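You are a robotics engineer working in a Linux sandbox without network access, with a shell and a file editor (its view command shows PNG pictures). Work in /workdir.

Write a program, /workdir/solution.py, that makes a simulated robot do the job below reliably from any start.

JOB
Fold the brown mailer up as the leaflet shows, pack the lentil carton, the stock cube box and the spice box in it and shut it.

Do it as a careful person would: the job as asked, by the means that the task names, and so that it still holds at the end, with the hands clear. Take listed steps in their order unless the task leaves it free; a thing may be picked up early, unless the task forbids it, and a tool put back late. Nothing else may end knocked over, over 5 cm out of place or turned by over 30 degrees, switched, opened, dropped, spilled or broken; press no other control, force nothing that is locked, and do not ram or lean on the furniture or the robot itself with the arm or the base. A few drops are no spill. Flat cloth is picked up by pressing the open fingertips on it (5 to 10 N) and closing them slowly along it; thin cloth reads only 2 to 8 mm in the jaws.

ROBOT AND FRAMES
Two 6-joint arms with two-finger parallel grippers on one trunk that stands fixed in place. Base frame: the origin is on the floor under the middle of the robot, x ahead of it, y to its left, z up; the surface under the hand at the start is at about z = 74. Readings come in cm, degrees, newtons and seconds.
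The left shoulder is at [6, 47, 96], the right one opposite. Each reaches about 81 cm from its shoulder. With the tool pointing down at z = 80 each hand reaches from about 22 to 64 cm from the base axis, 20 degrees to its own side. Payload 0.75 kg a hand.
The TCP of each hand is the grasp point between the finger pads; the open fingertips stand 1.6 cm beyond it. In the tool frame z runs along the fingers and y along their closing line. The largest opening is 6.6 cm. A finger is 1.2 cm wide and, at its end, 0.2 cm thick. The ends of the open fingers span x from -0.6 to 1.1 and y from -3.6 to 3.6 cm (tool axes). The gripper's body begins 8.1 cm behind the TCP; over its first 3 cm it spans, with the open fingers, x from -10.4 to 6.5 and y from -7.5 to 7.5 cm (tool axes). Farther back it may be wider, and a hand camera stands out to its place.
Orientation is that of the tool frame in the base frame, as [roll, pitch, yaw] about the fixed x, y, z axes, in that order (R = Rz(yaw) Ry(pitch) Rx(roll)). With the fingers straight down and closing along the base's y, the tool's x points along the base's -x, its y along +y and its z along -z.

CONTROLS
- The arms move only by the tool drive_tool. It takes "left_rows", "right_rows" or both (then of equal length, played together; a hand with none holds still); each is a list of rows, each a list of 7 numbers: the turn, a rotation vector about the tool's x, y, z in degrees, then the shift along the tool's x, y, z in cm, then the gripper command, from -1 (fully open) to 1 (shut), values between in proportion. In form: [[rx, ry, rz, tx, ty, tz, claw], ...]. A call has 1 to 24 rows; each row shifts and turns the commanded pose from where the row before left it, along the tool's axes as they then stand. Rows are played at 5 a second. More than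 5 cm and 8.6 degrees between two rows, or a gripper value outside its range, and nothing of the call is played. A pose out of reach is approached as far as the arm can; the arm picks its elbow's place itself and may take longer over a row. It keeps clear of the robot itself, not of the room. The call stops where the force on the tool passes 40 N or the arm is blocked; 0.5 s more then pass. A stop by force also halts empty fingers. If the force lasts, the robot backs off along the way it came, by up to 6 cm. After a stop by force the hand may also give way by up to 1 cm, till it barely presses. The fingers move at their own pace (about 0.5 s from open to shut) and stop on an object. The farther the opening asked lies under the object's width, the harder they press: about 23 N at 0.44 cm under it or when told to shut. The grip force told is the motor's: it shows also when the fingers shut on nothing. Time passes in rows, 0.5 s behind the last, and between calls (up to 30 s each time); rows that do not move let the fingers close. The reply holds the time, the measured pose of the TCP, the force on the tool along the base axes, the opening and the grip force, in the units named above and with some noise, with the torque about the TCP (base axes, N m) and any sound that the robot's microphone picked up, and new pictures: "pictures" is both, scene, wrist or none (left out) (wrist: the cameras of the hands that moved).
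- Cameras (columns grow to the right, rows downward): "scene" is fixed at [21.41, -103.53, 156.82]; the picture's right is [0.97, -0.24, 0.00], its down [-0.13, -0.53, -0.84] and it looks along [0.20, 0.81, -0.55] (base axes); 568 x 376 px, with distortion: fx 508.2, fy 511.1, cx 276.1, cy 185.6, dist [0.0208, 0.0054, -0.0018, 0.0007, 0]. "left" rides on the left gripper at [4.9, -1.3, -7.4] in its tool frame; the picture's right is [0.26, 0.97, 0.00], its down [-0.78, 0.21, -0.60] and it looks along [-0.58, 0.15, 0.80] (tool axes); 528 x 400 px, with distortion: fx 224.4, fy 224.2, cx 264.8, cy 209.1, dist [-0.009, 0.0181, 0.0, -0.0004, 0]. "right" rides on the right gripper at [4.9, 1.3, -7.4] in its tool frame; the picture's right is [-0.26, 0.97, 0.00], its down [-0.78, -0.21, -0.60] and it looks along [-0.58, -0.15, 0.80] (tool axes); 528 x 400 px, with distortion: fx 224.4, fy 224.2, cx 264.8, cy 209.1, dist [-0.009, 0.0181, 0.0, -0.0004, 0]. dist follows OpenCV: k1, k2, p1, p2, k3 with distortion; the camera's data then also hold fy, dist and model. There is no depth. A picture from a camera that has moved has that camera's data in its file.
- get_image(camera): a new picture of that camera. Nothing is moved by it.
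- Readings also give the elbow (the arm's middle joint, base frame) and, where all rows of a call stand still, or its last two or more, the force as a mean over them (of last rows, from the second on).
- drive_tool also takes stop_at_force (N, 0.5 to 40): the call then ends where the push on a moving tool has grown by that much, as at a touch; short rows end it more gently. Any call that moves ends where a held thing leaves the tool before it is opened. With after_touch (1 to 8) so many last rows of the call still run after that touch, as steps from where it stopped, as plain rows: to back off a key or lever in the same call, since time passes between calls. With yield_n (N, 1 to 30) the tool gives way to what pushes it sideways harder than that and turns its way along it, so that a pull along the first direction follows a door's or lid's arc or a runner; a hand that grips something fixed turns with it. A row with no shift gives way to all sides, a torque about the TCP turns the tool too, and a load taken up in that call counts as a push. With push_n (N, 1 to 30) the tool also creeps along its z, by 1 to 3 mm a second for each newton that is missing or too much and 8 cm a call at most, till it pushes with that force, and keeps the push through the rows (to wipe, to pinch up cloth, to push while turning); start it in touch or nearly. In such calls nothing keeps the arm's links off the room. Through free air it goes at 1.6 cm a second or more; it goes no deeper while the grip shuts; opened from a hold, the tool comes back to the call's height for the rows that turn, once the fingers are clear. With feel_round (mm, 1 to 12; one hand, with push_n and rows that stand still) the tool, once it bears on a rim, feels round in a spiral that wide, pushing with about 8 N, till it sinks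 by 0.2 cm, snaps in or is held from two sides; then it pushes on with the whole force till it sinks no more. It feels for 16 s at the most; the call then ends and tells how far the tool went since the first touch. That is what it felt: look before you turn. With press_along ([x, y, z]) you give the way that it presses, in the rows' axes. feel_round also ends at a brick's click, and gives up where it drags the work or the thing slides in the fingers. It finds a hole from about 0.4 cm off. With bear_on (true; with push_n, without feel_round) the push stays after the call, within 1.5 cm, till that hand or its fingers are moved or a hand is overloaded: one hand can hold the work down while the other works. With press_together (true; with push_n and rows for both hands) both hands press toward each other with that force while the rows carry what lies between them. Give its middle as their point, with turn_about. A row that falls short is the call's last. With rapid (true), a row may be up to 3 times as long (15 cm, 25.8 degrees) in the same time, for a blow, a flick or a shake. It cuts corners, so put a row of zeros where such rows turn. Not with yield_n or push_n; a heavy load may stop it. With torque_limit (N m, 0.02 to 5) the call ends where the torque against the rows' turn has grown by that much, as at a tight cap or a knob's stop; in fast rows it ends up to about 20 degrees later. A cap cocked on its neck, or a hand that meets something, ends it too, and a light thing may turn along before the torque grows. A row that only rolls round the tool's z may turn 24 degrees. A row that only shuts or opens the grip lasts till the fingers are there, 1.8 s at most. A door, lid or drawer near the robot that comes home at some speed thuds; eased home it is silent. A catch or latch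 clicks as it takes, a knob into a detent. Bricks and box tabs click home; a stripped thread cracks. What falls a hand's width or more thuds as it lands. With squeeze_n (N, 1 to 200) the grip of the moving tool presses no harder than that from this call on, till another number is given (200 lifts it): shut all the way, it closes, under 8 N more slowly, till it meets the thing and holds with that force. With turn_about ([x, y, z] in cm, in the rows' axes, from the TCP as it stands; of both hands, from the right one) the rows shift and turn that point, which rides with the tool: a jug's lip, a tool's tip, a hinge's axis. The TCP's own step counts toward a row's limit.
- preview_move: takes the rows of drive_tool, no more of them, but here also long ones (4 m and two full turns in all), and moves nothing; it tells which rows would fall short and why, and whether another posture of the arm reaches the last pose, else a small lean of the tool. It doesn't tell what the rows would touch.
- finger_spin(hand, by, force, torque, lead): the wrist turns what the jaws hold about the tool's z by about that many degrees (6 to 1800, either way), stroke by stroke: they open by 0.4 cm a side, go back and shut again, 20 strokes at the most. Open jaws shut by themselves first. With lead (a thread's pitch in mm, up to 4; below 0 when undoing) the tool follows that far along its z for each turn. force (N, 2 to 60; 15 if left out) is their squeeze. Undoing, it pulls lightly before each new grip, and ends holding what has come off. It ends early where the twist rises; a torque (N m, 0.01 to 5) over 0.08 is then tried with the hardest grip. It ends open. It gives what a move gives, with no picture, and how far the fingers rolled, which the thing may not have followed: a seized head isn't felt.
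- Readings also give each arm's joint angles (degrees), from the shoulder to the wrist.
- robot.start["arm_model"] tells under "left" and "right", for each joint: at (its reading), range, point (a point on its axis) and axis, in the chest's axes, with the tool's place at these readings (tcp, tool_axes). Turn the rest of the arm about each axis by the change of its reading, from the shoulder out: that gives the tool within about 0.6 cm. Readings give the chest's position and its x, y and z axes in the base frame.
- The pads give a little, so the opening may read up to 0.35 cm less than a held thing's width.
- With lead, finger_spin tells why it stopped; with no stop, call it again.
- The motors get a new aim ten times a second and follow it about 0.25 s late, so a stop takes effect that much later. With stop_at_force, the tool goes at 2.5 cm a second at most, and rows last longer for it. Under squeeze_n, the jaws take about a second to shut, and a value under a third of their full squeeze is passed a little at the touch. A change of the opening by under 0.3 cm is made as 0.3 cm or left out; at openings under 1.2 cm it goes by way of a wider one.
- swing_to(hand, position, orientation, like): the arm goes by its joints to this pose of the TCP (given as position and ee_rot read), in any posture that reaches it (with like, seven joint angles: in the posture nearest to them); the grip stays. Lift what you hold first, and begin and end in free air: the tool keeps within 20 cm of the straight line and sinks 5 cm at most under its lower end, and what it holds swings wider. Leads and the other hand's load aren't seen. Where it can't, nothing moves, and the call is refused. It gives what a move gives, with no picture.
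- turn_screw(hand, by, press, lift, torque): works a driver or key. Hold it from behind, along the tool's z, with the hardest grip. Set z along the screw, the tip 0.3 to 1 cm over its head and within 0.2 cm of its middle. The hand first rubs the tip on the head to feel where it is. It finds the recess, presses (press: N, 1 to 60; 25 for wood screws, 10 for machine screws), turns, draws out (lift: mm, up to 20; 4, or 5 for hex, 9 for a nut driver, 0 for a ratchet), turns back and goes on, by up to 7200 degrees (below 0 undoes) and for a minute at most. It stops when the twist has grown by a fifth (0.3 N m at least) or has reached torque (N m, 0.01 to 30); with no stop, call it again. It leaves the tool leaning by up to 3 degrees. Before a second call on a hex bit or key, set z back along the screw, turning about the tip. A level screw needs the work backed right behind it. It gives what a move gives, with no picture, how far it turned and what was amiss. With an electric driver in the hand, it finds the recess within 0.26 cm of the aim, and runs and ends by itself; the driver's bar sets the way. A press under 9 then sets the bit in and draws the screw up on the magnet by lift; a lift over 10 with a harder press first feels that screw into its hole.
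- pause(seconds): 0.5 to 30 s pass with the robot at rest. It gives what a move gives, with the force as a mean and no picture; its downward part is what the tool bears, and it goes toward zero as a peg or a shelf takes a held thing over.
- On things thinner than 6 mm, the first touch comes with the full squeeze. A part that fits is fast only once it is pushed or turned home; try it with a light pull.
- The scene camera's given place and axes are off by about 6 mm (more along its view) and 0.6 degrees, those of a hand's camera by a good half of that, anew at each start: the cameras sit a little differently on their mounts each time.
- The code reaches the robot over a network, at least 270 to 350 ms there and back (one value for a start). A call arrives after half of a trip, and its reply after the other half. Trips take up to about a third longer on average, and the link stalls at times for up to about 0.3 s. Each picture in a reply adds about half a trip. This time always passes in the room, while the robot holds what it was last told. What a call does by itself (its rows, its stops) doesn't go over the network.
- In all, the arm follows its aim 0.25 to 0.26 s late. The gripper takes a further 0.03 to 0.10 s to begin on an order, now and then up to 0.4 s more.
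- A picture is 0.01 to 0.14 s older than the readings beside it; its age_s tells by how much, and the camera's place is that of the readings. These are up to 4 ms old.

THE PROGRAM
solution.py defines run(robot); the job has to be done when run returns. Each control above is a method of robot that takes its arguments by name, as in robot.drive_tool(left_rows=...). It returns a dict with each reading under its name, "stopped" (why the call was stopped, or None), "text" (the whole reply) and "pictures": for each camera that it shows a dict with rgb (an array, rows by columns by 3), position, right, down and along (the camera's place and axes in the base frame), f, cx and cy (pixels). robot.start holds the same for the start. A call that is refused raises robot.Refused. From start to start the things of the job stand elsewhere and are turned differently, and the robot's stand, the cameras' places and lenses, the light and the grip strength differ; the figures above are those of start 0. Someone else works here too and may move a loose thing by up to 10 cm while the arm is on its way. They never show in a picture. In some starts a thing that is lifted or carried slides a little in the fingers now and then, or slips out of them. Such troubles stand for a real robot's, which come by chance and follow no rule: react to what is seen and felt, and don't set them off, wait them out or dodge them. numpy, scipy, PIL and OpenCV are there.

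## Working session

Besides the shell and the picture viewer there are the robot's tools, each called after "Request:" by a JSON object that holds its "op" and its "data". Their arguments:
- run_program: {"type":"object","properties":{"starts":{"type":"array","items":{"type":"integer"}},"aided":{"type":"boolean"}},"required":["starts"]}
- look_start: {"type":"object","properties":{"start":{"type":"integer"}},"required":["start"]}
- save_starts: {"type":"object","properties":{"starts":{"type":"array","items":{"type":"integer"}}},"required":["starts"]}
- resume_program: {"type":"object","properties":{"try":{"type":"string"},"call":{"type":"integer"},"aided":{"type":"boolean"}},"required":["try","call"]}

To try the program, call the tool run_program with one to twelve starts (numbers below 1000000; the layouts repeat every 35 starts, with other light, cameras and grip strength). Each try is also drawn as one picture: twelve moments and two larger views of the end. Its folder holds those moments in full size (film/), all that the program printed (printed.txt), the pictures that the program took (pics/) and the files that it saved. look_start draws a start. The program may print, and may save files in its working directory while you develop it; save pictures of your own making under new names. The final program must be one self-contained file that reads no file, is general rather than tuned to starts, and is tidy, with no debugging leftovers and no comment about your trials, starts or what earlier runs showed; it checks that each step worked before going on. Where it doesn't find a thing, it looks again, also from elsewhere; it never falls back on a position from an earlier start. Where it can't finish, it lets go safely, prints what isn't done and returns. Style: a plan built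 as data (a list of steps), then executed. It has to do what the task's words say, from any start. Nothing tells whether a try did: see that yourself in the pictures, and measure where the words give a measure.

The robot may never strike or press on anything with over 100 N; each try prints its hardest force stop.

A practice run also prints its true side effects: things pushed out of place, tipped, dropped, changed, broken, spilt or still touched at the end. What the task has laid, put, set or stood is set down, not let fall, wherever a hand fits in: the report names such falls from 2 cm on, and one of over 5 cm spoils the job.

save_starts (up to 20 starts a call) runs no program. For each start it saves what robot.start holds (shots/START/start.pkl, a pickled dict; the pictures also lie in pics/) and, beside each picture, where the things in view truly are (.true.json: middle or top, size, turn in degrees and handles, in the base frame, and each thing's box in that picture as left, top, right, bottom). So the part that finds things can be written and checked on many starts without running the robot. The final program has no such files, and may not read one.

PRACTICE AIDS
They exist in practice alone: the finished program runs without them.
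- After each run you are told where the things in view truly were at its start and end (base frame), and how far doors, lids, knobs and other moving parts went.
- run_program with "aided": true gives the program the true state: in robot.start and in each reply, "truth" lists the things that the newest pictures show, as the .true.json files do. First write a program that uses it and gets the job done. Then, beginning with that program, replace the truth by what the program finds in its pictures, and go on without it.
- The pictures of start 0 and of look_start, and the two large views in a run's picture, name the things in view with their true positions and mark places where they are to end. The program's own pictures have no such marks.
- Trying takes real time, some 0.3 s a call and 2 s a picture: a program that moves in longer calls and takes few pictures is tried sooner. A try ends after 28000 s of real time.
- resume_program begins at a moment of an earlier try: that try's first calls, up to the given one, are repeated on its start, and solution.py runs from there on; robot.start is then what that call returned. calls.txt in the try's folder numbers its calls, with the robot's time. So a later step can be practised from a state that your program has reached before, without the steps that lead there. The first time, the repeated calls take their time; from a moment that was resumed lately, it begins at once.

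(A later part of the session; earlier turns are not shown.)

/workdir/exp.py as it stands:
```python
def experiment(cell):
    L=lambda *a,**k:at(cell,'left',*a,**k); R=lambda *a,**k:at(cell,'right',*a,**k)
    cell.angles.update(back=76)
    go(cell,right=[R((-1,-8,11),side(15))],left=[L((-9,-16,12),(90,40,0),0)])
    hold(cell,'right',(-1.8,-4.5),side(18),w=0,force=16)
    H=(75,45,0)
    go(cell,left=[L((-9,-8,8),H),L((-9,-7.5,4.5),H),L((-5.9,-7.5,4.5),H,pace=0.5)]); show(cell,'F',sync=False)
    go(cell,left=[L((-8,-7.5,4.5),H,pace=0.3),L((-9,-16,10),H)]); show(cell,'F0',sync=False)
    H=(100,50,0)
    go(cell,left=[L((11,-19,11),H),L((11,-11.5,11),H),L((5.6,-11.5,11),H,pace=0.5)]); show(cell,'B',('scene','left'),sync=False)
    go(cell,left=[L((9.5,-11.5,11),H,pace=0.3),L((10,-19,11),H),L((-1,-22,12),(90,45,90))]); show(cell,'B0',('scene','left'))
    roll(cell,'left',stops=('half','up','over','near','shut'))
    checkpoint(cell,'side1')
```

Request:
{"op": "resume_program", "data": {"try": "runs/032_start14", "call": 288, "aided": true}}

```text
start 14: the program ran to its end; ended at 547 s after 39 calls; force stops 0; side effects: soup box is still touched; soup box left side is still touched; soup box left inner is still touched; picture: runs/041_start14/film.png
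truly, at the start (base frame, cm): brown mailer middle [30.8, -5.0, 74.1], turned -89.0 degrees; lentil carton middle [47.6, 31.2, 74.9], turned -108.0 degrees; brown mailer inside top [31.2, -5.0, 74.3], turned -89.0 degrees; stock cube box middle [53.2, 22.5, 74.9], turned -101.0 degrees; spice box middle [52.0, -25.6, 74.9], turned -78.0 degrees; brown mailer left inner wall middle [30.5, 14.2, 74.1], turned to 0.0 degrees (shut 90.0, open 0.0); brown mailer left wall top middle [30.5, 11.0, 74.1], turned to 0.0 degrees (shut 90.0, open 0.0); brown mailer back wall middle [39.6, -4.8, 74.1], turned to -0.0 degrees (shut 90.0, open 0.0); brown mailer right outer wall middle [31.1, -17.7, 74.1], turned to -0.0 degrees (shut 90.0, open 0.0); brown mailer left outer wall middle [30.6, 7.8, 74.1], turned to -0.0 degrees (shut 90.0, open 0.0); brown mailer right back ear middle [39.7, -16.9, 74.1], turned to 0.0 degrees (shut 90.0, open 0.0); brown mailer left back ear middle [39.3, 7.3, 74.1], turned to 0.0 degrees (shut 90.0, open 0.0); brown mailer right wall top middle [31.1, -21.0, 74.1], turned to 0.0 degrees (shut 90.0, open 0.0); brown mailer front wall middle [22.1, -5.1, 74.1], turned to 0.0 degrees (shut 90.0, open 0.0); brown mailer right front ear middle [22.4, -17.2, 74.1], turned to -0.0 degrees (shut 90.0, open 0.0); brown mailer left front ear middle [21.9, 7.0, 74.1], turned to -0.0 degrees (shut 90.0, open 0.0)
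truly, at the end (base frame, cm): brown mailer middle [41.3, 1.0, 74.2], turned -85.0 degrees; lentil carton middle [47.6, 31.2, 74.9], turned -108.0 degrees; brown mailer inside top [41.7, 1.0, 74.3], turned -85.0 degrees; spice box middle [52.0, -25.6, 74.9], turned -78.0 degrees; brown mailer left wall top middle [40.5, 10.4, 80.1], turned to 59.2 degrees (shut 90.0, open 0.0); brown mailer left inner wall middle [40.5, 10.2, 77.4], turned to 120.3 degrees (shut 90.0, open 0.0); brown mailer left outer wall middle [40.5, 10.8, 77.1], turned to 90.4 degrees (shut 90.0, open 0.0); brown mailer left front ear middle [36.8, 10.1, 77.3], turned to 89.9 degrees (shut 90.0, open 0.0); brown mailer right front ear middle [38.3, -9.3, 77.3], turned to 78.2 degrees (shut 90.0, open 0.0); brown mailer front wall middle [35.0, 0.5, 77.0], turned to 81.7 degrees (shut 90.0, open 0.0); brown mailer right back ear middle [45.9, -8.8, 77.3], turned to 75.1 degrees (shut 90.0, open 0.0); brown mailer right outer wall middle [42.3, -11.7, 74.2], turned to 0.1 degrees (shut 90.0, open 0.0); brown mailer back wall middle [47.6, 1.5, 77.1], turned to 81.7 degrees (shut 90.0, open 0.0); brown mailer left lid wing middle [47.8, 12.4, 85.7], turned to 1.4 degrees (shut 90.0, open 0.0); brown mailer right wall top middle [42.6, -14.9, 74.2], turned to 0.5 degrees (shut 90.0, open 0.0); brown mailer lid middle [48.7, 1.6, 85.6], turned to 0.8 degrees (shut 90.0, open 0.0)
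truly, parts that move: brown mailer left inner wall turns from 90 (shut) to 0 (open) degrees: 0 at the start, 0 to 120.6 on the way, 120.3 at the end; brown mailer left wall top turns from 90 (shut) to 0 (open) degrees: 0 at the start, 0 to 61.7 on the way, 59.2 at the end; brown mailer back wall turns from 90 (shut) to 0 (open) degrees: -0 at the start, -0 to 92.3 on the way, 81.7 at the end; brown mailer right outer wall turns from 90 (shut) to 0 (open) degrees: -0 at the start, -0 to 0.2 on the way, 0.1 at the end; brown mailer left outer wall turns from 90 (shut) to 0 (open) degrees: -0 at the start, -0 to 91.1 on the way, 90.4 at the end; brown mailer right back ear turns from 90 (shut) to 0 (open) degrees: 0 at the start, 0 to 75.3 on the way, 75.1 at the end; brown mailer left back ear turns from 90 (shut) to 0 (open) degrees: 0 at the start, 0 to 94.4 on the way, 89.9 at the end; brown mailer right wall top turns from 90 (shut) to 0 (open) degrees: 0 at the start, 0 to 0.6 on the way, 0.5 at the end
[F] [40.9, 1.7, 74.1] 4.7 F=92 B=75 Lfe=78 Lbe=77 Li=13 Rfe=78 Rbe=75 Ri=14
[F0] [40.9, 1.7, 74.1] 4.7 F=88 B=75 Lfe=78 Li=13 Rfe=78 Rbe=75 Ri=14
[B] [40.9, 1.7, 74.1] 4.7 F=88 B=92 lid=4 Lfe=78 Lbe=77 Lw=5 Rfe=78 Rbe=75
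[B0] [40.9, 1.8, 74.1] 4.7 F=88 B=87 lid=2 Lfe=78 Li=13 Lw=2 Rfe=78 Rbe=75 Ri=14 Rw=-1
   half l [-2.2 10.2 10.2] e[0.  0.  0.1] w2.5 F[-4.  4.  2.] | r [-1.8 -4.8  0.4] e[ 0. -0. -0.] w0.0 F[-1. -1. 17.] 
[half] [40.9, 1.8, 74.1] 4.7 F=80 B=79 Lfe=87 Lbe=87 Lo=80 Lt=7 Li=25 Lw=2 Rfe=78 Rbe=75
   up l [-0.9  7.8  5.7] e[0.3 0.2 0.3] w5.5 F[-4.  6.  3.] | r [-1.8 -4.8  0.4] e[ 0. -0. -0.] w0.0 F[-1. -2. 18.] 
[up] [40.9, 1.8, 74.1] 4.7 F=80 B=79 Lfe=95 Lbe=94 Lo=91 Lt=46 Li=41 Lw=2 Rfe=78 Rbe=75
   over l [-0.8  7.8  4.6] e[0.4 0.  0.2] w4.8 F[-6.  5.  4.] | r [-1.8 -4.8  0.4] e[ 0. -0. -0.] w0.0 F[-2. -2. 18.] 
[over] [40.9, 1.8, 74.1] 4.7 F=81 B=79 Lfe=93 Lbe=94 Lo=90 Lt=60 Li=50 Lw=1 Rfe=78 Rbe=75
   (left the tool)
   over l [-1.   8.1  3.6] e[0. 0. 0.] w3.62 F[-2.  2.  0.] | r [-1.8 -4.7  0.4] e[0. 0. 0.] w0.0 F[-3. -3.  1.] stopped in row 3 (left hand): the held thing left the tool; the commanded pose is now the measured one
[over] [40.9, 1.8, 74.1] 4.7 F=81 B=80 Lfe=93 Lbe=94 Lo=90 Lt=62 Li=72 Lw=1 Rfe=78 Rbe=75
   (left the tool)
   near l [-0.7  8.4  3.5] e[0. 0. 0.] w2.08 F[-1.  1.  1.] | r [-1.7 -4.8  0.4] e[0. 0. 0.] w0.0 F[ 0.  0. -0.] stopped in row 5 (left hand): the held thing left the tool; the commanded pose is now the measured one
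[near] [41.2, 1.3, 74.2] 4.5 F=81 B=80 Lfe=89 Lbe=89 Lo=89 Lt=57 Li=99 Lw=1 Rfe=78 Rbe=75
   shut l [-0.7  8.7  3.4] e[ 0.5 -0.7  1.5] w0.83 F[-4.  5.  8.] | r [-1.7 -4.8  0.4] e[-0.  0.  0.] w0.0 F[0. 1. 2.] 
[shut] [41.3, 1.0, 74.2] 4.7 F=82 B=82 Lfe=90 Lbe=90 Lo=90 Lt=59 Li=120 Lw=1 Rfe=78 Rbe=75
== checkpoint side1: call 327
```

```bash
cd /workdir && ls && wc -l src/* *.py && cat build.sh && cat src/a_geom.py src/b_model.py
```

```text
T0.npy
T1.npy
build.sh
dry.py
exp.py
fing.py
lay.py
lib0.py
lib_exp.py
mont.py
mv0.py
outline.py
outline2.py
pics
rgb1.npy
runs
s1.py
shots
solution.py
src
start0
t1.py
t2.py
t3.py
t4.py
v
view.py
   105 src/a_geom.py
    99 src/b_model.py
   171 src/c_cam.py
   113 src/d_arm.py
    73 src/dev.py
   152 src/e_cell.py
   117 src/f_find.py
    94 dry.py
    13 exp.py
    52 fing.py
    19 lay.py
    52 lib0.py
   119 lib_exp.py
    14 mont.py
    24 mv0.py
    26 outline.py
    36 outline2.py
    14 s1.py
   964 solution.py
    33 t1.py
    14 t2.py
     9 t3.py
    20 t4.py
    13 view.py
  2346 total
#!/bin/bash
# build.sh [exp.py] [state.pkl]
cd /workdir; cat src/[a-z]_*.py src/dev.py lib_exp.py ${1:-exp.py} > solution.py
if [ -n "$2" ]; then python3 -c "
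import base64,zlib
print();print('STATE=',base64.b64encode(zlib.compress(open('$2','rb').read())))" >> solution.py; fi
python3 -c "import ast;ast.parse(open('solution.py').read())"
"""Fold a roll-end mailer, pack three small boxes in it and shut it, with two soft arms.

Lengths are in cm and angles in degrees.  The mailer's frame has its origin on the table under the
middle of the floor panel, x toward the lid, y to the left and z up.
"""
import cv2
import numpy as np
from scipy.ndimage import map_coordinates

TABLE = 74.0
HANDS = ("left", "right")
SIDE = {"left": 1, "right": -1}


class Failed(Exception):
    """A step could not be done."""


# ---------------------------------------------------------------- geometry

def vec(*values):
    return np.array(values, float)


def unit(v):
    v = np.asarray(v, float)
    return v / np.linalg.norm(v, axis=-1, keepdims=True)


def sind(angle):
    return np.sin(np.radians(angle))


def cosd(angle):
    return np.cos(np.radians(angle))


def turn(rotvec):
    """The rotation matrix of a rotation vector in degrees."""
    return cv2.Rodrigues(np.radians(np.asarray(rotvec, float)))[0]


def rotvec(matrix):
    return np.degrees(cv2.Rodrigues(np.ascontiguousarray(matrix))[0].ravel())


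def rot_x(angle):
    return turn([angle, 0, 0])


def rot_y(angle):
    return turn([0, angle, 0])


def rot_z(angle):
    return turn([0, 0, angle])


def nearest_rotation(matrix):
    u, _, vt = np.linalg.svd(np.asarray(matrix, float))
    return u @ vt


class Frame:
    """A place with three axes."""

    def __init__(self, p=(0, 0, 0), R=None):
        self.p = np.asarray(p, float)
        self.R = np.eye(3) if R is None else R

    def __matmul__(self, other):
        return Frame(self.p + self.R @ other.p, self.R @ other.R)

    def inverse(self):
        return Frame(-self.R.T @ self.p, self.R.T)

    def out(self, points):
        """Points of this frame, in the frame it is given in."""
        return np.asarray(points, float) @ self.R.T + self.p

    def into(self, points):
        return (np.asarray(points, float) - self.p) @ self.R

    def nudged(self, six):
        """Shifted by the first three numbers and turned by the last three, in its own axes."""
        return self @ Frame(six[:3], turn(six[3:]))

    def toward(self, other, share):
        return Frame(self.p + share * (other.p - self.p), self.R @ turn(share * rotvec(self.R.T @ other.R)))


def on_table(x, y, yaw):
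    return Frame([x, y, TABLE], rot_z(yaw))


def least_squares(residuals, x, rounds=4):
    """Gauss-Newton steps; returns the solution and its information matrix."""
    x = np.array(x, float)
    for _ in range(rounds):
        r = residuals(x)
        J = np.array([residuals(x + 1e-4 * e) - r for e in np.eye(len(x))]).T / 1e-4
        information = J.T @ J
        x -= np.linalg.solve(information + 1e-9 * np.eye(len(x)), J.T @ r)
    return x, information


# ---------------------------------------------------------------- the mailer

CARD = 0.3


def both_halves(half):
    return half + [(x, -y) for x, y in reversed(half)]


def make_panels():
    """name: (parent, a point of the crease, its axis, outline), all as the blank lies flat."""
    panels = {
        "floor": (None, None, None, both_halves([(-5.9, 9.82), (5.9, 9.82)])),
        "front": ("floor", (-5.9, 0), (0, 1, 0), both_halves([(-10.65, 0.3), (-11.05, 0.87), (-11.68, 1.05),
                                                             (-11.68, 9.5), (-5.9, 9.5)])),
        "back": ("floor", (5.9, 0), (0, -1, 0), both_halves([(5.9, 9.5), (11.7, 9.5)])),
        "lid": ("back", (11.7, 0), (0, -1, 0), both_halves([(11.7, 8.72), (23.18, 8.72)])),
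        "flap": ("lid", (23.18, 0), (0, -1, 0), both_halves([(23.18, 8.25), (26.1, 8.25), (27.06, 8.05),
                                                            (27.72, 7.63), (28.17, 6.97), (28.4, 5.94)])),
    }
    ear = [(6.35, 9.5), (6.35, 14.7), (6.72, 15.03), (9.93, 15.03), (11.3, 12.55), (11.5, 9.5)]
    wing = [(12.1, 8.72), (12.3, 9.64), (12.77, 10.5), (13.76, 11.59), (15.4, 12.78), (16.97, 13.63),
            (20.83, 13.6), (22.55, 8.72)]
    for hand, s in SIDE.items():
        for name, parent, crease, outline in (
                ("front ear", "front", 9.5, [(-x, y) for x, y in ear]),
                ("back ear", "back", 9.5, ear),
                ("outer", "floor", 9.82, [(-6.02, 9.82), (-6.02, 15.63), (6.02, 15.63), (6.02, 9.82)]),
                ("top", hand + " outer", 15.63, [(-5.68, 15.63), (-5.68, 16.32), (5.68, 16.32), (5.68, 15.63)]),
                ("inner", hand + " top", 16.32, [(-5.66, 16.32), (-5.33, 21.97), (5.33, 21.97), (5.66, 16.32)]),
                ("wing", "lid", 8.72, wing)):
            panels[f"{hand} {name}"] = (parent, (0, s * crease), (s, 0, 0), [(x, s * y) for x, y in outline])
    return panels


PANELS = make_panels()
TABS = [(x, s * 22.1) for x in (-3.1, 3.1) for s in (1, -1)]


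def panel_frames(angles):
    """For each panel, the frame that takes its points from the flat blank to where they are now."""
    frames = {}
    for name, (parent, point, axis, _) in PANELS.items():
        if parent is None:
            frames[name] = Frame()
        else:
            R = turn(angles.get(name, 0.0) * np.array(axis))
            pivot = vec(*point, CARD / 2)
            frames[name] = frames[parent] @ Frame(pivot - R @ pivot, R)
    return frames


def outline_raster(outline, scale=20):
    raster = np.zeros((50 * scale, 50 * scale), np.uint8)
    cv2.fillPoly(raster, [np.round((np.array(outline) + (15, 25)) * scale * 16).astype(np.int32)], 1, shift=4)
    return raster > 0


RASTERS = {name: outline_raster(panel[3]) for name, panel in PANELS.items()}


def in_panel(name, points):
    """Which points of the flat blank lie in this panel."""
    index = np.clip(np.round((points[..., :2] + (15, 25)) * 20), 0, 999).astype(int)
    return RASTERS[name][index[..., 1], index[..., 0]]


def panel_edges(name, step=0.45):
    """Points along a panel's outline, with the outward direction at each."""
    outline = np.c_[PANELS[name][3], np.full(len(PANELS[name][3]), CARD / 2)]
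    points, outward = [], []
    for a, b in zip(outline, np.roll(outline, -1, axis=0)):
        count = max(1, int(np.linalg.norm(b - a) / step))
        normal = unit(np.cross(b - a, [0, 0, 1]))
        if in_panel(name, (a + b) / 2 + 0.15 * normal):
            normal = -normal
        for share in (np.arange(count) + 0.5) / count:
            point = a + share * (b - a)
            if not any(abs(point[0] - x) < 1.5 and abs(point[1] - y) < 0.3 for x, y in TABS):
                points.append(point)
                outward.append(normal)
    return np.array(points), np.array(outward)


EDGES = {name: panel_edges(name) for name in PANELS}


def first_hit(frames, origin, rays):
    """How far along each ray the first panel lies (inf for none), and that panel's number."""
    depth = np.full(rays.shape[:-1], np.inf)
    which = np.full(rays.shape[:-1], -1)
    for number, (name, frame) in enumerate(frames.items()):
        start, along = frame.into(origin), rays @ frame.R
        t = (CARD / 2 - start[2]) / np.where(abs(along[..., 2]) < 1e-6, 1e-6, along[..., 2])
        hit = (t > 0) & (t < depth) & in_panel(name, start + t[..., None] * along)
        depth[hit], which[hit] = t[hit], number
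    return depth, which
```

```bash
cd /workdir && cat src/d_arm.py src/e_cell.py
```

```text
# ---------------------------------------------------------------- arms

JOINTS = [0, 1, 3, 4, 5, 6]
TIP = Frame([0.4, 0, 1.68])
WIDEST = 6.6
FRICTION = vec(0.15, 0, 0.38, 0.17, 0.21, 0.12)
FRICTION_PER_LEVER = vec(0, 0.0165, 0, 0, 0, 0)
SAG_PER_LEVER = vec(0, 0.022, 0.016, 0.047, 0.025, 0)
STIFFNESS = vec(110, 670, 575, 200, 95, 26)


def read_frame(reply, hand):
    roll, pitch, yaw = reply[hand + "_ee_rot"]
    return Frame(reply[hand + "_position"], rot_z(yaw) @ rot_y(pitch) @ rot_x(roll))


def roll_pitch_yaw(R):
    return np.degrees([np.arctan2(R[2, 1], R[2, 2]), -np.arcsin(R[2, 0]), np.arctan2(R[1, 0], R[0, 0])]).tolist()


class Arm:
    """The kinematics of one arm, and what has been learnt about how far its readings are off."""

    def __init__(self, hand, start):
        model = start["arm_model"][hand]
        chest = Frame(start["chest position"], nearest_rotation(np.array(start["chest axes"]).T))
        self.hand = hand
        self.rest = np.array(model["at"])[JOINTS]
        self.limits = np.array(model["range"])[JOINTS]
        self.points = chest.out(np.array(model["point"])[JOINTS])
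        self.axes = unit(np.array(model["axis"])[JOINTS] @ chest.R.T)
        self.rest_tool = chest @ Frame(model["tcp"], nearest_rotation(np.array(model["tool_axes"]).T))
        self.errors = np.zeros(12)
        self.joints = self.rest
        self.read(start)
        self.mount = self.nominal(self.joints).inverse() @ given_frame(start["pictures"][hand])
        self.command = read_frame(start, hand)
        self.aim = self.joints.copy()
        self.lag = np.zeros(6)
        self.push = np.zeros(3)
        self.opening = WIDEST

    def read(self, reply):
        guess = np.array(reply[self.hand + "_joint angles"])[JOINTS]
        exact, _ = self.solve(read_frame(reply, self.hand), guess)
        self.joints = exact if abs(exact - guess).max() < 1 else guess
        self.width = reply[self.hand + "_width"]
        self.force = np.array(reply[self.hand + "_wrist_force"])

    def chain(self, joints):
        frame, points, axes = Frame(), [], []
        for point, axis, angle in zip(self.points, self.axes, joints - self.rest):
            points.append(frame.out(point))
            axes.append(frame.R @ axis)
            R = turn(axis * angle)
            frame = frame @ Frame(point - R @ point, R)
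        return frame @ self.rest_tool, np.array(points), np.array(axes)

    def nominal(self, joints):
        return self.chain(joints)[0]

    def solve(self, tool, joints):
        """Joint angles near the given ones that put the tool there, and by how much they miss."""
        for _ in range(60):
            now, points, axes = self.chain(joints)
            miss = np.r_[tool.p - now.p, 20 * np.radians(rotvec(tool.R @ now.R.T))]
            if np.linalg.norm(miss) < 0.003:
                break
            J = np.r_[np.cross(axes, now.p - points).T, 20 * axes.T]
            step = np.degrees(np.linalg.solve(J.T @ J + 0.3 * np.eye(6), J.T @ miss))
            joints = np.clip(joints + step * min(1, 15 / abs(step).max()), *self.limits.T)
        return joints, np.linalg.norm(miss)

    def levers(self, joints):
        """The lever of the hand's weight about each joint."""
        tool, points, axes = self.chain(joints)
        return (np.cross(tool.out([0, 0, -10]) - points, [0, 0, -1]) * axes).sum(axis=1)

    def friction(self, joints):
        """By how much each joint trails its command."""
        return FRICTION + FRICTION_PER_LEVER * abs(self.levers(joints))

    def lead(self, lag, joints, new):
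        """How far the command has to be ahead of each joint after this step."""
        friction = self.friction(new)
        return np.clip(lag + 8 * (new - joints), -friction, friction)

    def slip(self, joints, errors):
        """True minus read joint angles: an offset for each, and a sag that grows with the lever of the hand."""
        sag = np.zeros(6)
        sag[[1, 2, 4]] = errors[6:9] * self.levers(joints)[[1, 2, 4]] / (50, 30, 10)
        return errors[:6] + sag

    def true_tool(self, joints, errors=None):
        errors = self.errors if errors is None else errors
        return self.nominal(joints + self.slip(joints, errors)) @ Frame(errors[9:12])

    def joints_for(self, tip, near):
        """The readings at which the fingertips truly stand there."""
        true, miss = self.solve(tip @ TIP.inverse() @ Frame(-self.errors[9:12]), near + self.slip(near, self.errors))
        return true - self.slip(true - self.errors[:6], self.errors), miss

    def command_for(self, joints, lag, push):
        """The pose to ask for, so that the soft joints come to these angles and the tips push with that force."""
        tool, points, axes = self.chain(joints)
        give = np.cross(axes, tool.out(TIP.p) - points) @ push / STIFFNESS
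        return self.nominal(joints + lag - SAG_PER_LEVER * self.levers(joints) + give)

    @property
    def tip(self):
        return self.true_tool(self.joints) @ TIP


# ---------------------------------------------------------------- moving and looking

class Goal:
    """Where the fingertips are to be, how far open, how fast they go there (cm a row) and their push (N)."""

    def __init__(self, tip, opening=None, pace=2.5, push=(0, 0, 0)):
        self.tip, self.opening, self.pace, self.push = tip, opening, pace, np.asarray(push, float)


class Cell:
    """The robot, with its estimates of its own errors and of where the mailer is."""

    def __init__(self, robot):
        self.robot = robot
        self.reply = robot.start
        self.arms = {hand: Arm(hand, robot.start) for hand in HANDS}
        self.scene = given_frame(robot.start["pictures"]["scene"])
        self.box = None
        self.angles = {}
        self.views = []

    def take(self, reply):
        if "left_position" in reply:
            self.reply = reply
            for arm in self.arms.values():
                arm.read(reply)
        return reply

    def picture(self, camera, reply=None):
        data = (reply or self.take(self.robot.get_image(camera=camera)))["pictures"][camera]
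        if camera == "scene":
            return Picture(data, self.scene)
        arm = self.arms[camera]
        return Picture(data, arm.true_tool(arm.joints) @ arm.mount, camera, arm.joints)

    def planned_tip(self, hand):
        arm = self.arms[hand]
        return arm.true_tool(arm.aim) @ TIP

    def sample_paths(self, paths):
        """One (tip, opening, push) a row for each hand; the hands pass their n-th goals together."""
        rows = {hand: [] for hand in paths}
        last = {hand: (self.planned_tip(hand), self.arms[hand].opening, self.arms[hand].push) for hand in paths}
        for index in range(max(map(len, paths.values()))):
            goals = {hand: path[min(index, len(path) - 1)] for hand, path in paths.items()}
            count = 1
            for hand, goal in goals.items():
                tip, _, push = last[hand]
                swing = np.linalg.norm(rotvec(tip.R.T @ goal.tip.R)) / min(7.0, 2 + 3 * goal.pace)
                travel = np.linalg.norm(goal.tip.p - tip.p) / goal.pace
                count = max(count, int(np.ceil(max(travel, swing, np.linalg.norm(goal.push - push) / 3) - 1e-6)))
            for hand, goal in goals.items():
                tip, opening, push = last[hand]
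                last[hand] = (goal.tip, opening if goal.opening is None else goal.opening, goal.push)
                rows[hand] += [(tip.toward(goal.tip, share), last[hand][1], push + share * (goal.push - push))
                               for share in np.arange(1, count + 1) / count]
        return rows

    def play(self, commands, **options):
        """Sends the hands through these commanded (frame, opening) pairs; returns why it stopped, if it did."""
        for first in range(0, len(next(iter(commands.values()))), 24):
            rows = {}
            for hand, frames in commands.items():
                arm, rows[hand + "_rows"] = self.arms[hand], []
                for frame, opening in frames[first:first + 24]:
                    step = arm.command.inverse() @ frame
                    spin = rotvec(step.R)
                    share = min(1, 8.5 / max(np.linalg.norm(spin), 1e-9), 4.9 / max(np.linalg.norm(step.p), 1e-9))
                    row = np.r_[share * spin, share * step.p, np.clip(1 - 2 * opening / WIDEST, -1, 1)]
                    rows[hand + "_rows"].append([float(v) for v in row])
                    arm.command, arm.opening = arm.command.nudged(np.r_[row[3:6], row[:3]]), opening
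            reply = self.take(self.robot.drive_tool(pictures="none", **rows, **options))
            if reply["stopped"] or "out of reach" in reply["text"]:
                for hand in HANDS if reply["stopped"] else commands:
                    arm = self.arms[hand]
                    arm.command, arm.aim = read_frame(reply, hand), arm.joints
                    arm.lag, arm.push = np.zeros(6), np.zeros(3)
                return reply["stopped"] or "out of reach"
        return None

    def move(self, settle=0, **given):
        """Moves through a list of goals for each hand named, leading each joint by its friction."""
        paths = {hand: given.pop(hand) for hand in HANDS if hand in given}
        commands, ends = {}, {}
        for hand, rows in self.sample_paths(paths).items():
            arm, commands[hand] = self.arms[hand], []
            joints, lag = arm.aim, arm.lag
            for tip, opening, push in rows:
                new, miss = arm.joints_for(tip, joints)
                if miss > 0.5:
                    raise Failed(f"the {hand} hand cannot reach {np.round(tip.p, 1)}")
                joints, lag = new, arm.lead(lag, joints, new)
                commands[hand].append((arm.command_for(joints, lag, push), opening))
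            ends[hand] = (joints, lag, push)
        for hand, end in ends.items():
            self.arms[hand].aim, self.arms[hand].lag, self.arms[hand].push = end
        stopped = self.play(commands, **given)
        if settle and not stopped:
            self.settle(paths, settle)
        return stopped

    def swing(self, hand, tip, wrist=1):
        """Goes there by the joints, with the wrist bent the usual way (1) or the other way (-1)."""
        arm = self.arms[hand]
        for roll in (0, -120, 120):
            joints, miss = arm.joints_for(tip, vec(35, 30, 110, 30 if wrist > 0 else -90, 45 * wrist, roll))
            if miss < 0.1 and joints[4] * wrist > 0:
                break
        else:
            raise Failed(f"the {hand} hand cannot reach {np.round(tip.p, 1)}")
        lag = arm.lead(0, arm.joints, joints)
        command = arm.command_for(joints, lag, np.zeros(3))
        self.take(self.robot.swing_to(hand=hand, position=command.p.tolist(), orientation=roll_pitch_yaw(command.R),
                                      like=np.insert(joints, 2, 0).tolist()))
        arm.command, arm.aim, arm.lag, arm.push = command, joints, lag, np.zeros(3)

    def settle(self, hands, tolerance):
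        """Pushes the joints that friction has left short of their aim."""
        for _ in range(5):
            commands = {}
            for hand in hands:
                arm = self.arms[hand]
                if np.linalg.norm(arm.tip.p - self.planned_tip(hand).p) > tolerance:
                    short, friction = arm.aim - arm.joints, arm.friction(arm.aim)
                    leading = np.sign(short) * arm.lag > 0.6 * friction
                    pushed = np.where(leading, arm.lag + short, 0.85 * np.sign(short) * friction)
                    arm.lag = np.clip(np.where(abs(short) > 0.04, pushed, arm.lag), -friction - 1, friction + 1)
                    commands[hand] = [(arm.command_for(arm.aim, arm.lag, arm.push), arm.opening)]
            if not commands or self.play(commands):
                return


def tool_axes(pointing, camera_side):
    """The tool's axes with the fingers pointing that way and the hand camera toward that side."""
    z = unit(pointing)
    y = unit(np.cross(z, camera_side))
    return np.array([np.cross(y, z), y, z]).T


def posture(heading, lean=0.0, roll=0.0):
    """Fingers leaning by `lean` toward `heading` with the camera behind them, then rolled about themselves."""
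    return rot_z(heading) @ rot_y(-lean) @ np.diag([-1.0, 1, -1]) @ rot_z(roll)


MIRROR = np.diag([1.0, -1, 1])


def sided(hand, p, R):
    """A pose written for the right hand, or its mirror image for the left."""
    return Frame(p, R) if hand == "right" else Frame(MIRROR @ np.asarray(p, float), MIRROR @ R @ MIRROR)
```

```bash
cd /workdir && cat src/dev.py lib_exp.py exp.py
```

```text
# ================= dev harness
import pickle, traceback, base64, zlib
np.set_printoptions(linewidth=200, suppress=True, precision=1)
LOG = []
SHORT = {'front wall':'F','back wall':'B','lid':'lid','tuck flap':'flap'}
LONG = {'front wall':'front','back wall':'back','lid':'lid','tuck flap':'flap'}
for _h in HANDS:
    for _a,_b,_c in (('front ear','fe','front ear'),('back ear','be','back ear'),('outer wall','o','outer'),('wall top','t','top'),('inner wall','i','inner'),('lid wing','w','wing')):
        SHORT[_h+' '+_a]=_h[0].upper()+_b; LONG[_h+' '+_a]=_h+' '+_c
class Counted:
    def __init__(s,robot,n): s.r,s.n,s.start,s.Refused=robot,n,robot.start,robot.Refused
    def __getattr__(s,k):
        f=getattr(s.r,k)
        def g(**a):
            s.n+=1; return f(**a)
        return g
def truth_of(reply): return {t['name']:t for t in reply.get('truth',[])}
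def true_box(T):
    m=T.get('brown mailer')
    if not m: return None
    ys=[m['yaw']+90]
    for k,off in (('front wall',-90),('back wall',90),('left outer wall',0),('right outer wall',180)):
        t=T.get('brown mailer '+k)
        if t: ys.append((np.degrees(np.arctan2(t['axis'][1],t['axis'][0]))+off-ys[0]+180)%360-180+ys[0])
    return on_table(*m['centre'][:2],np.mean(ys))
def show(cell, tag, cams=('scene',), sync=True):
    T={}
    for c in cams:
        r=cell.take(cell.robot.get_image(camera=c)); T.update(truth_of(r))
        pic=cell.picture(c,r)
        LOG.append(dict(tag=str(tag),cam=c,data=r['pictures'][c],frame=(pic.frame.p,pic.frame.R),box=(cell.box.p,cell.box.R),truth=truth_of(r),angles=dict(cell.angles),gauge=(cell.gauge.p,cell.gauge.R) if hasattr(cell,'gauge') else None,tips={h:(a.tip.p,a.tip.R,a.width) for h,a in cell.arms.items()}))
    m=T.get('brown mailer'); b=true_box(T)
    cell.true={v:T['brown mailer '+k]['now'] for k,v in LONG.items() if 'brown mailer '+k in T}
    s=' '.join(f"{v}={T['brown mailer '+k]['now']:.0f}" for k,v in SHORT.items() if 'brown mailer '+k in T and abs(T['brown mailer '+k]['now'])>=1)
    if b is not None:
        if not hasattr(cell,'gauge'): cell.gauge=cell.box@b.inverse()
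        if sync: cell.box=cell.gauge@b
    print(f"[{tag}]", (f"{m['centre']} {rotvec(b.R)[2]:.1f}"+(f" t{m['tilt']}" if m['tilt'] else '') if m else ''), s)
    return T
def where(cell, tag='', hands=HANDS):
    print('  ',tag,' | '.join(f"{h[0]} {cell.box.into(cell.arms[h].tip.p)} e{cell.box.R.T@(cell.arms[h].tip.p-cell.planned_tip(h).p)} w{cell.arms[h].width} F{cell.arms[h].force.round(0)}" for h in hands), cell.reply['stopped'] or '')
def checkpoint(cell,name):
    d={k:v for k,v in cell.__dict__.items() if k not in('robot','reply')}
    class P(pickle.Pickler):
        def persistent_id(s,o):
            if isinstance(o,(Frame,Arm)) or type(o).__name__ in ('Item',): return (type(o).__name__,o.__dict__)
    with open(f'state_{name}.pkl','wb') as f: P(f).dump((cell.robot.n,d))
    print(f'== checkpoint {name}: call {cell.robot.n}')
def restore(robot,blob):
    import io
    class U(pickle.Unpickler):
        def persistent_load(s,p):
            o=object.__new__(globals()[p[0]]); o.__dict__.update(p[1]); return o
    n,d=U(io.BytesIO(zlib.decompress(base64.b64decode(blob)))).load()
    cell=object.__new__(Cell); cell.__dict__.update(d); cell.robot=Counted(robot,n); cell.reply=robot.start; cell.take(robot.start)
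    return cell
STATE=None
def run(robot):
    cell=restore(robot,STATE) if STATE else Cell(Counted(robot,0))
    try: experiment(cell)
    except Exception: print([l.strip()[-40:] for l in traceback.format_exc().split('\n') if 'File' in l or 'Error' in l or 'Failed:' in l][1:])
    pickle.dump(LOG,open('log.pkl','wb'))
def at(cell,hand,p,angles,opening=None,pace=2.5,finger=0,w=None,push=(0,0,0)):
    R=posture(*angles) if len(np.shape(angles))==1 else angles
    p=np.array(p,float)-R[:,1]*finger*(opening if w is None else w or 0)/2 if finger else np.array(p,float)
    return Goal(cell.box@sided(hand,p,R),opening,pace,cell.box.R@sided(hand,push,R).p)
def go(cell,**k):
    s=cell.move(**k)
    if s and 'held thing' in s: print('   (left the tool)'); return s
    if s: t=cell.reply['text']; i=t.find('out of reach'); print('   STOP',s[:90],t[max(0,i-150):i+250] if i>=0 else ''); where(cell); show(cell,'stop',('scene','left','right')); raise Failed('stop')
    return s
def hold(cell,hand,p,H=(90,20,0),force=14,w=6.6):
    go(cell,**{hand:[at(cell,hand,(*p,5),H,w),at(cell,hand,(*p,1.1),H)]},settle=0.15)
    go(cell,**{hand:[at(cell,hand,(*p,0.45),H,pace=0.3),at(cell,hand,(*p,0.45),H,push=(0,0,-force))]})
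def drag(cell,target,force=3,x=0,w=6.6):
    H=(90,20,0)
    g=lambda *zs,**k:{h:[at(cell,h,(x,-12,z),H,w,**k) for z in zs] for h in HANDS}
    go(cell,**g(7,4)); go(cell,**g(1.0),settle=0.15)
    go(cell,**g(0.45,pace=0.3))
    stay=g(0.45,0.45,0.45,0.45); cell.box=target; end=g(0.45,0.45,0.45,pace=0.8)
    go(cell,**{h:stay[h]+end[h] for h in HANDS},push_n=force); where(cell,'dragged')
    go(cell,**g(4))
    for h in HANDS: cell.swing(h,at(cell,h,(x,-14,8),(90,10,0)).tip)
def nail(cell,hand,edge,heading,roll,W=6.2,rock=42,squeeze=7.5,press=24,side=2):
    d=rot_z(heading)@vec(1,0,0); edge=vec(*edge,0); up=vec(0,0,1); a=cell.arms[hand]
    A=lambda lean:(heading,lean,roll)
    f=1 if posture(*A(0))[:,1]@d<0 else -1
    rear=lambda s,z,lean,**k:at(cell,hand,edge+s*d+z*up,A(lean),W,finger=f,**k)
    front=lambda s,z,lean,o=W,**k:at(cell,hand,edge+(s+W)*d+z*up,A(lean),o,finger=-f,w=W,**k)
    height=lambda g:a.tip.out([0,-g*SIDE[hand]*a.width/2,0])[2]-TABLE
    m=lambda *g,**k:go(cell,**{hand:list(g)},**k)
    m(rear(-0.9,6,2),rear(-0.9,1,1)); m(front(-0.9,0.9,0),settle=0.15)
    m(front(-0.9,0.3,0,pace=0.3),front(-0.9,0.3,0,push=-9*up)); zf=height(-f)
    m(front(-0.9,zf+0.2,0,pace=0.3),rear(-0.9,zf-0.1,5,pace=0.3),rear(-0.9,zf-0.3,5,push=-9*up)); zr=height(f)
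    tilt=np.clip(np.degrees((zf-zr)/W)+0.4,0.5,5)
    m(rear(-0.9,zr+0.05,tilt+1.5,push=-up),rear(0.2,zr+0.05,tilt+1.5,pace=0.25,push=-up))
    P=side*d-press*up; z=zf+0.08
    m(front(0.2,z,tilt,pace=0.2,push=-up),front(0.2,z,tilt,push=-press*up),front(0.2,z,tilt,push=P))
    m(front(0.2,z,tilt,o=0,push=P),squeeze_n=squeeze); out=f'zf {zf:.2f} zr {zr:.2f} tilt {tilt:.1f} | {height(f):.2f} {height(-f):.2f} w {a.width}'
    if a.width>W-0.7 or DRY:
        m(front(0.2,z,-4,o=0,pace=2,push=P),front(0.2,z+0.1,-rock,o=0,pace=2,push=P-3*up))
    if a.width<W-0.7: print('  nail',out,a.width,a.force)
    t=cell.planned_tip(hand); w=min(6.6,a.width+0.6)
    m(Goal(t,w),Goal(Frame(t.p+0.5*up,t.R),w,0.5),squeeze_n=200)
    m(Goal(Frame(t.p+1.5*up-0.6*cell.box.R@sided(hand,d,np.eye(3)).p,t.R),6.6,0.5),front(-0.5,7,0,o=6.6)); show(cell,'off',('scene',hand))
DRY=False
def fold(g,**a):
    g.angles={k.replace('_',' '):v for k,v in a.items()}; return g
def swing(cell,hand,wall,top=160,skew0=28,K=0.5,dwell=0):
    other='right' if hand=='left' else 'left'
    sg=1 if wall=='back' else -1; ear=f'right {wall} ear'; u=3.0
    grip=lambda skew:Frame((sg*(5.9+u),-10.4,0.15),tool_axes((-sg*sind(skew),cosd(skew),0),(-sg,0,0)))
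    alpha=lambda t:np.interp(t,(0,10,85,100,160),(50,50,0,-3,-42))
    def pose(t): return panel_frames({wall:t,ear:alpha(t)})[ear]@grip(np.interp(t,(10,60),(skew0,28)))
    def force(t,peak):
        M=max(0,K*(t-max(0,0.55*(peak-12)))); F=M/3.6
        A=np.interp(t,(0,20,70,90,120,160),(0,4,6,10,12,4))
        return F*vec(-sg*sind(t),0,cosd(t))-A*vec(sg*cosd(t),0,sind(t))
    def G(t,peak=None,W=0,**k): p=pose(t); return fold(at(cell,hand,p.p,p.R,W,push=force(t,peak or t),**k),**{wall:t,f'{hand} {wall} ear':alpha(t)})
    R=pose(0).R; f=1 if R[2,1]<0 else -1
    E=lambda y,z,W=4,**k:at(cell,hand,(sg*(5.9+u),y,z),R,W,finger=f,**k)
    m=lambda *g,**k:go(cell,**{hand:list(g)},**k)
    m(at(cell,hand,(0,-26,16),(60,0,0))); 
    cell.swing(hand,at(cell,hand,(sg*6,-21,14),R).tip,-1)
    m(E(-16.6,6),E(-16.6,1.5)); m(E(-16,0.8,pace=0.4),settle=0.15); show(cell,'pre',(hand,),False)
    m(E(-11,0.8,pace=0.7))
    m(E(-10.8,0.9,3,pace=0.1),E(-10.6,0.9,2,pace=0.1),E(-10.4,0.9,1,pace=0.1),G(0,W=1,pace=0.3),settle=0.2); m(G(0),squeeze_n=200); show(cell,'in',(hand,),False)
    last=0
    for th in (45,98):
        if m(*[G(t,pace=1.2) for t in np.linspace(last,th,6)[1:]]): return
        last=th
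    a=cell.arms[other]; t=cell.planned_tip(other)
    go(cell,**{other:[Goal(t),Goal(Frame(t.p+(0,0,2),t.R)),at(cell,other,(-2-sg,-7,7),(80,25,0)),at(cell,other,(-4,-24,11),(90,15,0))]})
    for th in (98,130,top):
        if th>last and m(*[G(t,pace=1.2) for t in np.linspace(last,th,6)[1:]]): return
        last=th
    show(cell,'top',('scene',),False)
    if dwell and not DRY: cell.take(cell.robot.pause(seconds=dwell)); show(cell,'top',('scene',),False)
    m(*[G(t,top,pace=1.5) for t in np.linspace(last,85,8)[1:]])
    p=pose(85); g=at(cell,hand,p.p,p.R,0); m(g); m(Goal(g.tip,3)); m(Goal(g.tip.nudged([0,0,-9,0,0,0]),3)); show(cell,'rel',('scene',hand))
    cell.angles.update({wall:80,f'{hand} {wall} ear':0})
    m(Goal(Frame(cell.planned_tip(hand).p+(0,4*SIDE[hand],4),cell.planned_tip(hand).R))); cell.swing(hand,at(cell,hand,(-2,-20,14),(90,10,0)).tip)
def lift_off(cell,hand,*then):
    t=cell.planned_tip(hand)
    return go(cell,**{hand:[Goal(t),Goal(Frame(t.p+(0,0,1.5),t.R)),*then]})
OTHER={'left':'right','right':'left'}
def ear_in(cell,hand,wall,top=140,dwell=2,u=2.6,r=4.0):
    sg=1 if wall=='back' else -1; ear=f'right {wall} ear'; W=cell.angles[wall]
    head=lambda a:np.interp(a,(0,90,140),(100,88,70) if sg>0 else (85,90,100))
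    def G(a,off=0.3,r=r,**k):
        p=panel_frames({wall:W,ear:a})[ear].out((sg*(5.9+u),-9.5-r,-off))
        return fold(at(cell,hand,p,(head(a),54,0),0,**k),**{f'{hand} {wall} ear':a})
    m=lambda *g,**k:go(cell,**{hand:list(g)},**k)
    a0=cell.angles.get(f'{hand} {wall} ear',-10)
    g=G(a0,1.6,r+3); m(Goal(Frame(g.tip.p+(0,0,6),g.tip.R),0),g,G(a0,1.3),*[G(a,pace=1.0) for a in np.linspace(a0,top,9)])
    if dwell and not DRY: cell.take(cell.robot.pause(seconds=dwell)); show(cell,'ear',('scene',hand),False)
    m(*[G(a,pace=1.5) for a in np.linspace(top,60,5)[1:]],fold(G(55,1.5),**{f'{hand} {wall} ear':70}),at(cell,hand,(sg*3,-17,9),(90,45,0)))
    show(cell,'eared',('scene',hand))
def roll_pose(b,f,r):
    fr=panel_frames({'right outer':b,'right top':f/2,'right inner':f/2})
    return fr['right inner'].out((0,-16.32-r,0)),fr['right outer']
def side(lam): return posture(90,lam,np.interp(lam,(22,30,37,45,50),(-90,-75,-55,-25,0)))
def roll(cell,hand,x=-1.2,r=4.25,stops=()):
    def G(b,f,lam=None,w=None,r=4.4,push=(0,0,0),**k):
        fr=panel_frames({'right outer':b,'right top':f/2,'right inner':f/2})
        P=fr['right inner'].out((x,-16.32-r,-0.1))
        if b+f<63: P=fr['right inner'].out((x,-21.97,0))+(0,0.64,-1.25); P[2]=max(P[2],0.5)
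        if w is None: w=(fr['right outer'].into(P)[2]+0.05)/sind(b+lam)
        R=side(lam); c=R[:,1]@(0,cosd(lam),sind(lam))
        if DRY: sys.stdout.write(f'w{w/abs(c):.1f} h{-fr["right outer"].into(P-w*vec(0,cosd(lam),sind(lam)))[1]-9.82:.1f}; ')
        return fold(at(cell,hand,P,R,min(6.6,w/abs(c)),finger=np.sign(c),push=push,**k),**{f'{hand} outer':b,f'{hand} top':f/2,f'{hand} inner':f/2,f'{hand} front ear':max(78,b),f'{hand} back ear':max(78,b)})
    m=lambda *g,**k:go(cell,**{hand:list(g)},**k)
    def S(t):
        if not DRY and t in stops: where(cell,t); show(cell,t,('scene',hand),False)
    R=posture(90,55,90); f=np.sign(-R[2,1])
    A=lambda y,z,**k:at(cell,hand,(0,y,z),R,5,finger=f,**k)
    def Q(b,f,r=3.6,**k):
        P=panel_frames({'right outer':b,'right top':f/2,'right inner':f/2})['right inner'].out((0,-16.32-r,-0.1))
        return fold(A(P[1],P[2],**k),**{f'{hand} outer':b,f'{hand} top':f/2,f'{hand} inner':f/2})
    m(A(-23.5,7),A(-23.5,1.8)); m(A(-23,0.75,pace=0.4),settle=0.15)
    m(A(-20.0,0.75,pace=0.6)); S('under')
    m(*[Q(*a,pace=1) for a in ((10,24),(22,24),(40,24),(64,32))]); S('lift')
    m(Q(40,22),fold(A(-22,5.5),**{f'{hand} outer':30,f'{hand} top':1,f'{hand} inner':16}),A(-23,7)); S('rest')
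    g=G(30,17,48,0); out=cell.box.R@vec(0,SIDE[hand]*3.5,0)
    m(Goal(Frame(g.tip.p+out,g.tip.R),0)); m(*[G(*a,pace=0.8) for a in ((30,17,48,0),(50,22,47,0),(64,27,45,0),(76,38,42,1.5))]); S('half')
    m(G(84,55,37,4.5,pace=0.8),G(87,75,30,pace=0.8),G(88,95,22,pace=0.8)); S('up')
    m(G(88,115,14,r=4.2,pace=0.6)); S('over'); m(G(88,140,7,r=4,pace=0.6)); S('over')
    m(G(88,155,4,r=4,pace=0.4),G(89,165,2,r=4,pace=0.4)); S('near')
    g=G(90,178,0,r=4,pace=0.3); m(g); m(Goal(g.tip,0),squeeze_n=200); S('shut')
import sys
def experiment(cell):
    L=lambda *a,**k:at(cell,'left',*a,**k); R=lambda *a,**k:at(cell,'right',*a,**k)
    cell.angles.update(back=76)
    go(cell,right=[R((-1,-8,11),side(15))],left=[L((-9,-16,12),(90,40,0),0)])
    hold(cell,'right',(-1.8,-4.5),side(18),w=0,force=16)
    H=(75,45,0)
    go(cell,left=[L((-9,-8,8),H),L((-9,-7.5,4.5),H),L((-5.9,-7.5,4.5),H,pace=0.5)]); show(cell,'F',sync=False)
    go(cell,left=[L((-8,-7.5,4.5),H,pace=0.3),L((-9,-16,10),H)]); show(cell,'F0',sync=False)
    H=(100,50,0)
    go(cell,left=[L((11,-19,11),H),L((11,-11.5,11),H),L((5.6,-11.5,11),H,pace=0.5)]); show(cell,'B',('scene','left'),sync=False)
    go(cell,left=[L((9.5,-11.5,11),H,pace=0.3),L((10,-19,11),H),L((-1,-22,12),(90,45,90))]); show(cell,'B0',('scene','left'))
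    roll(cell,'left',stops=('half','up','over','near','shut'))
    checkpoint(cell,'side1')
```

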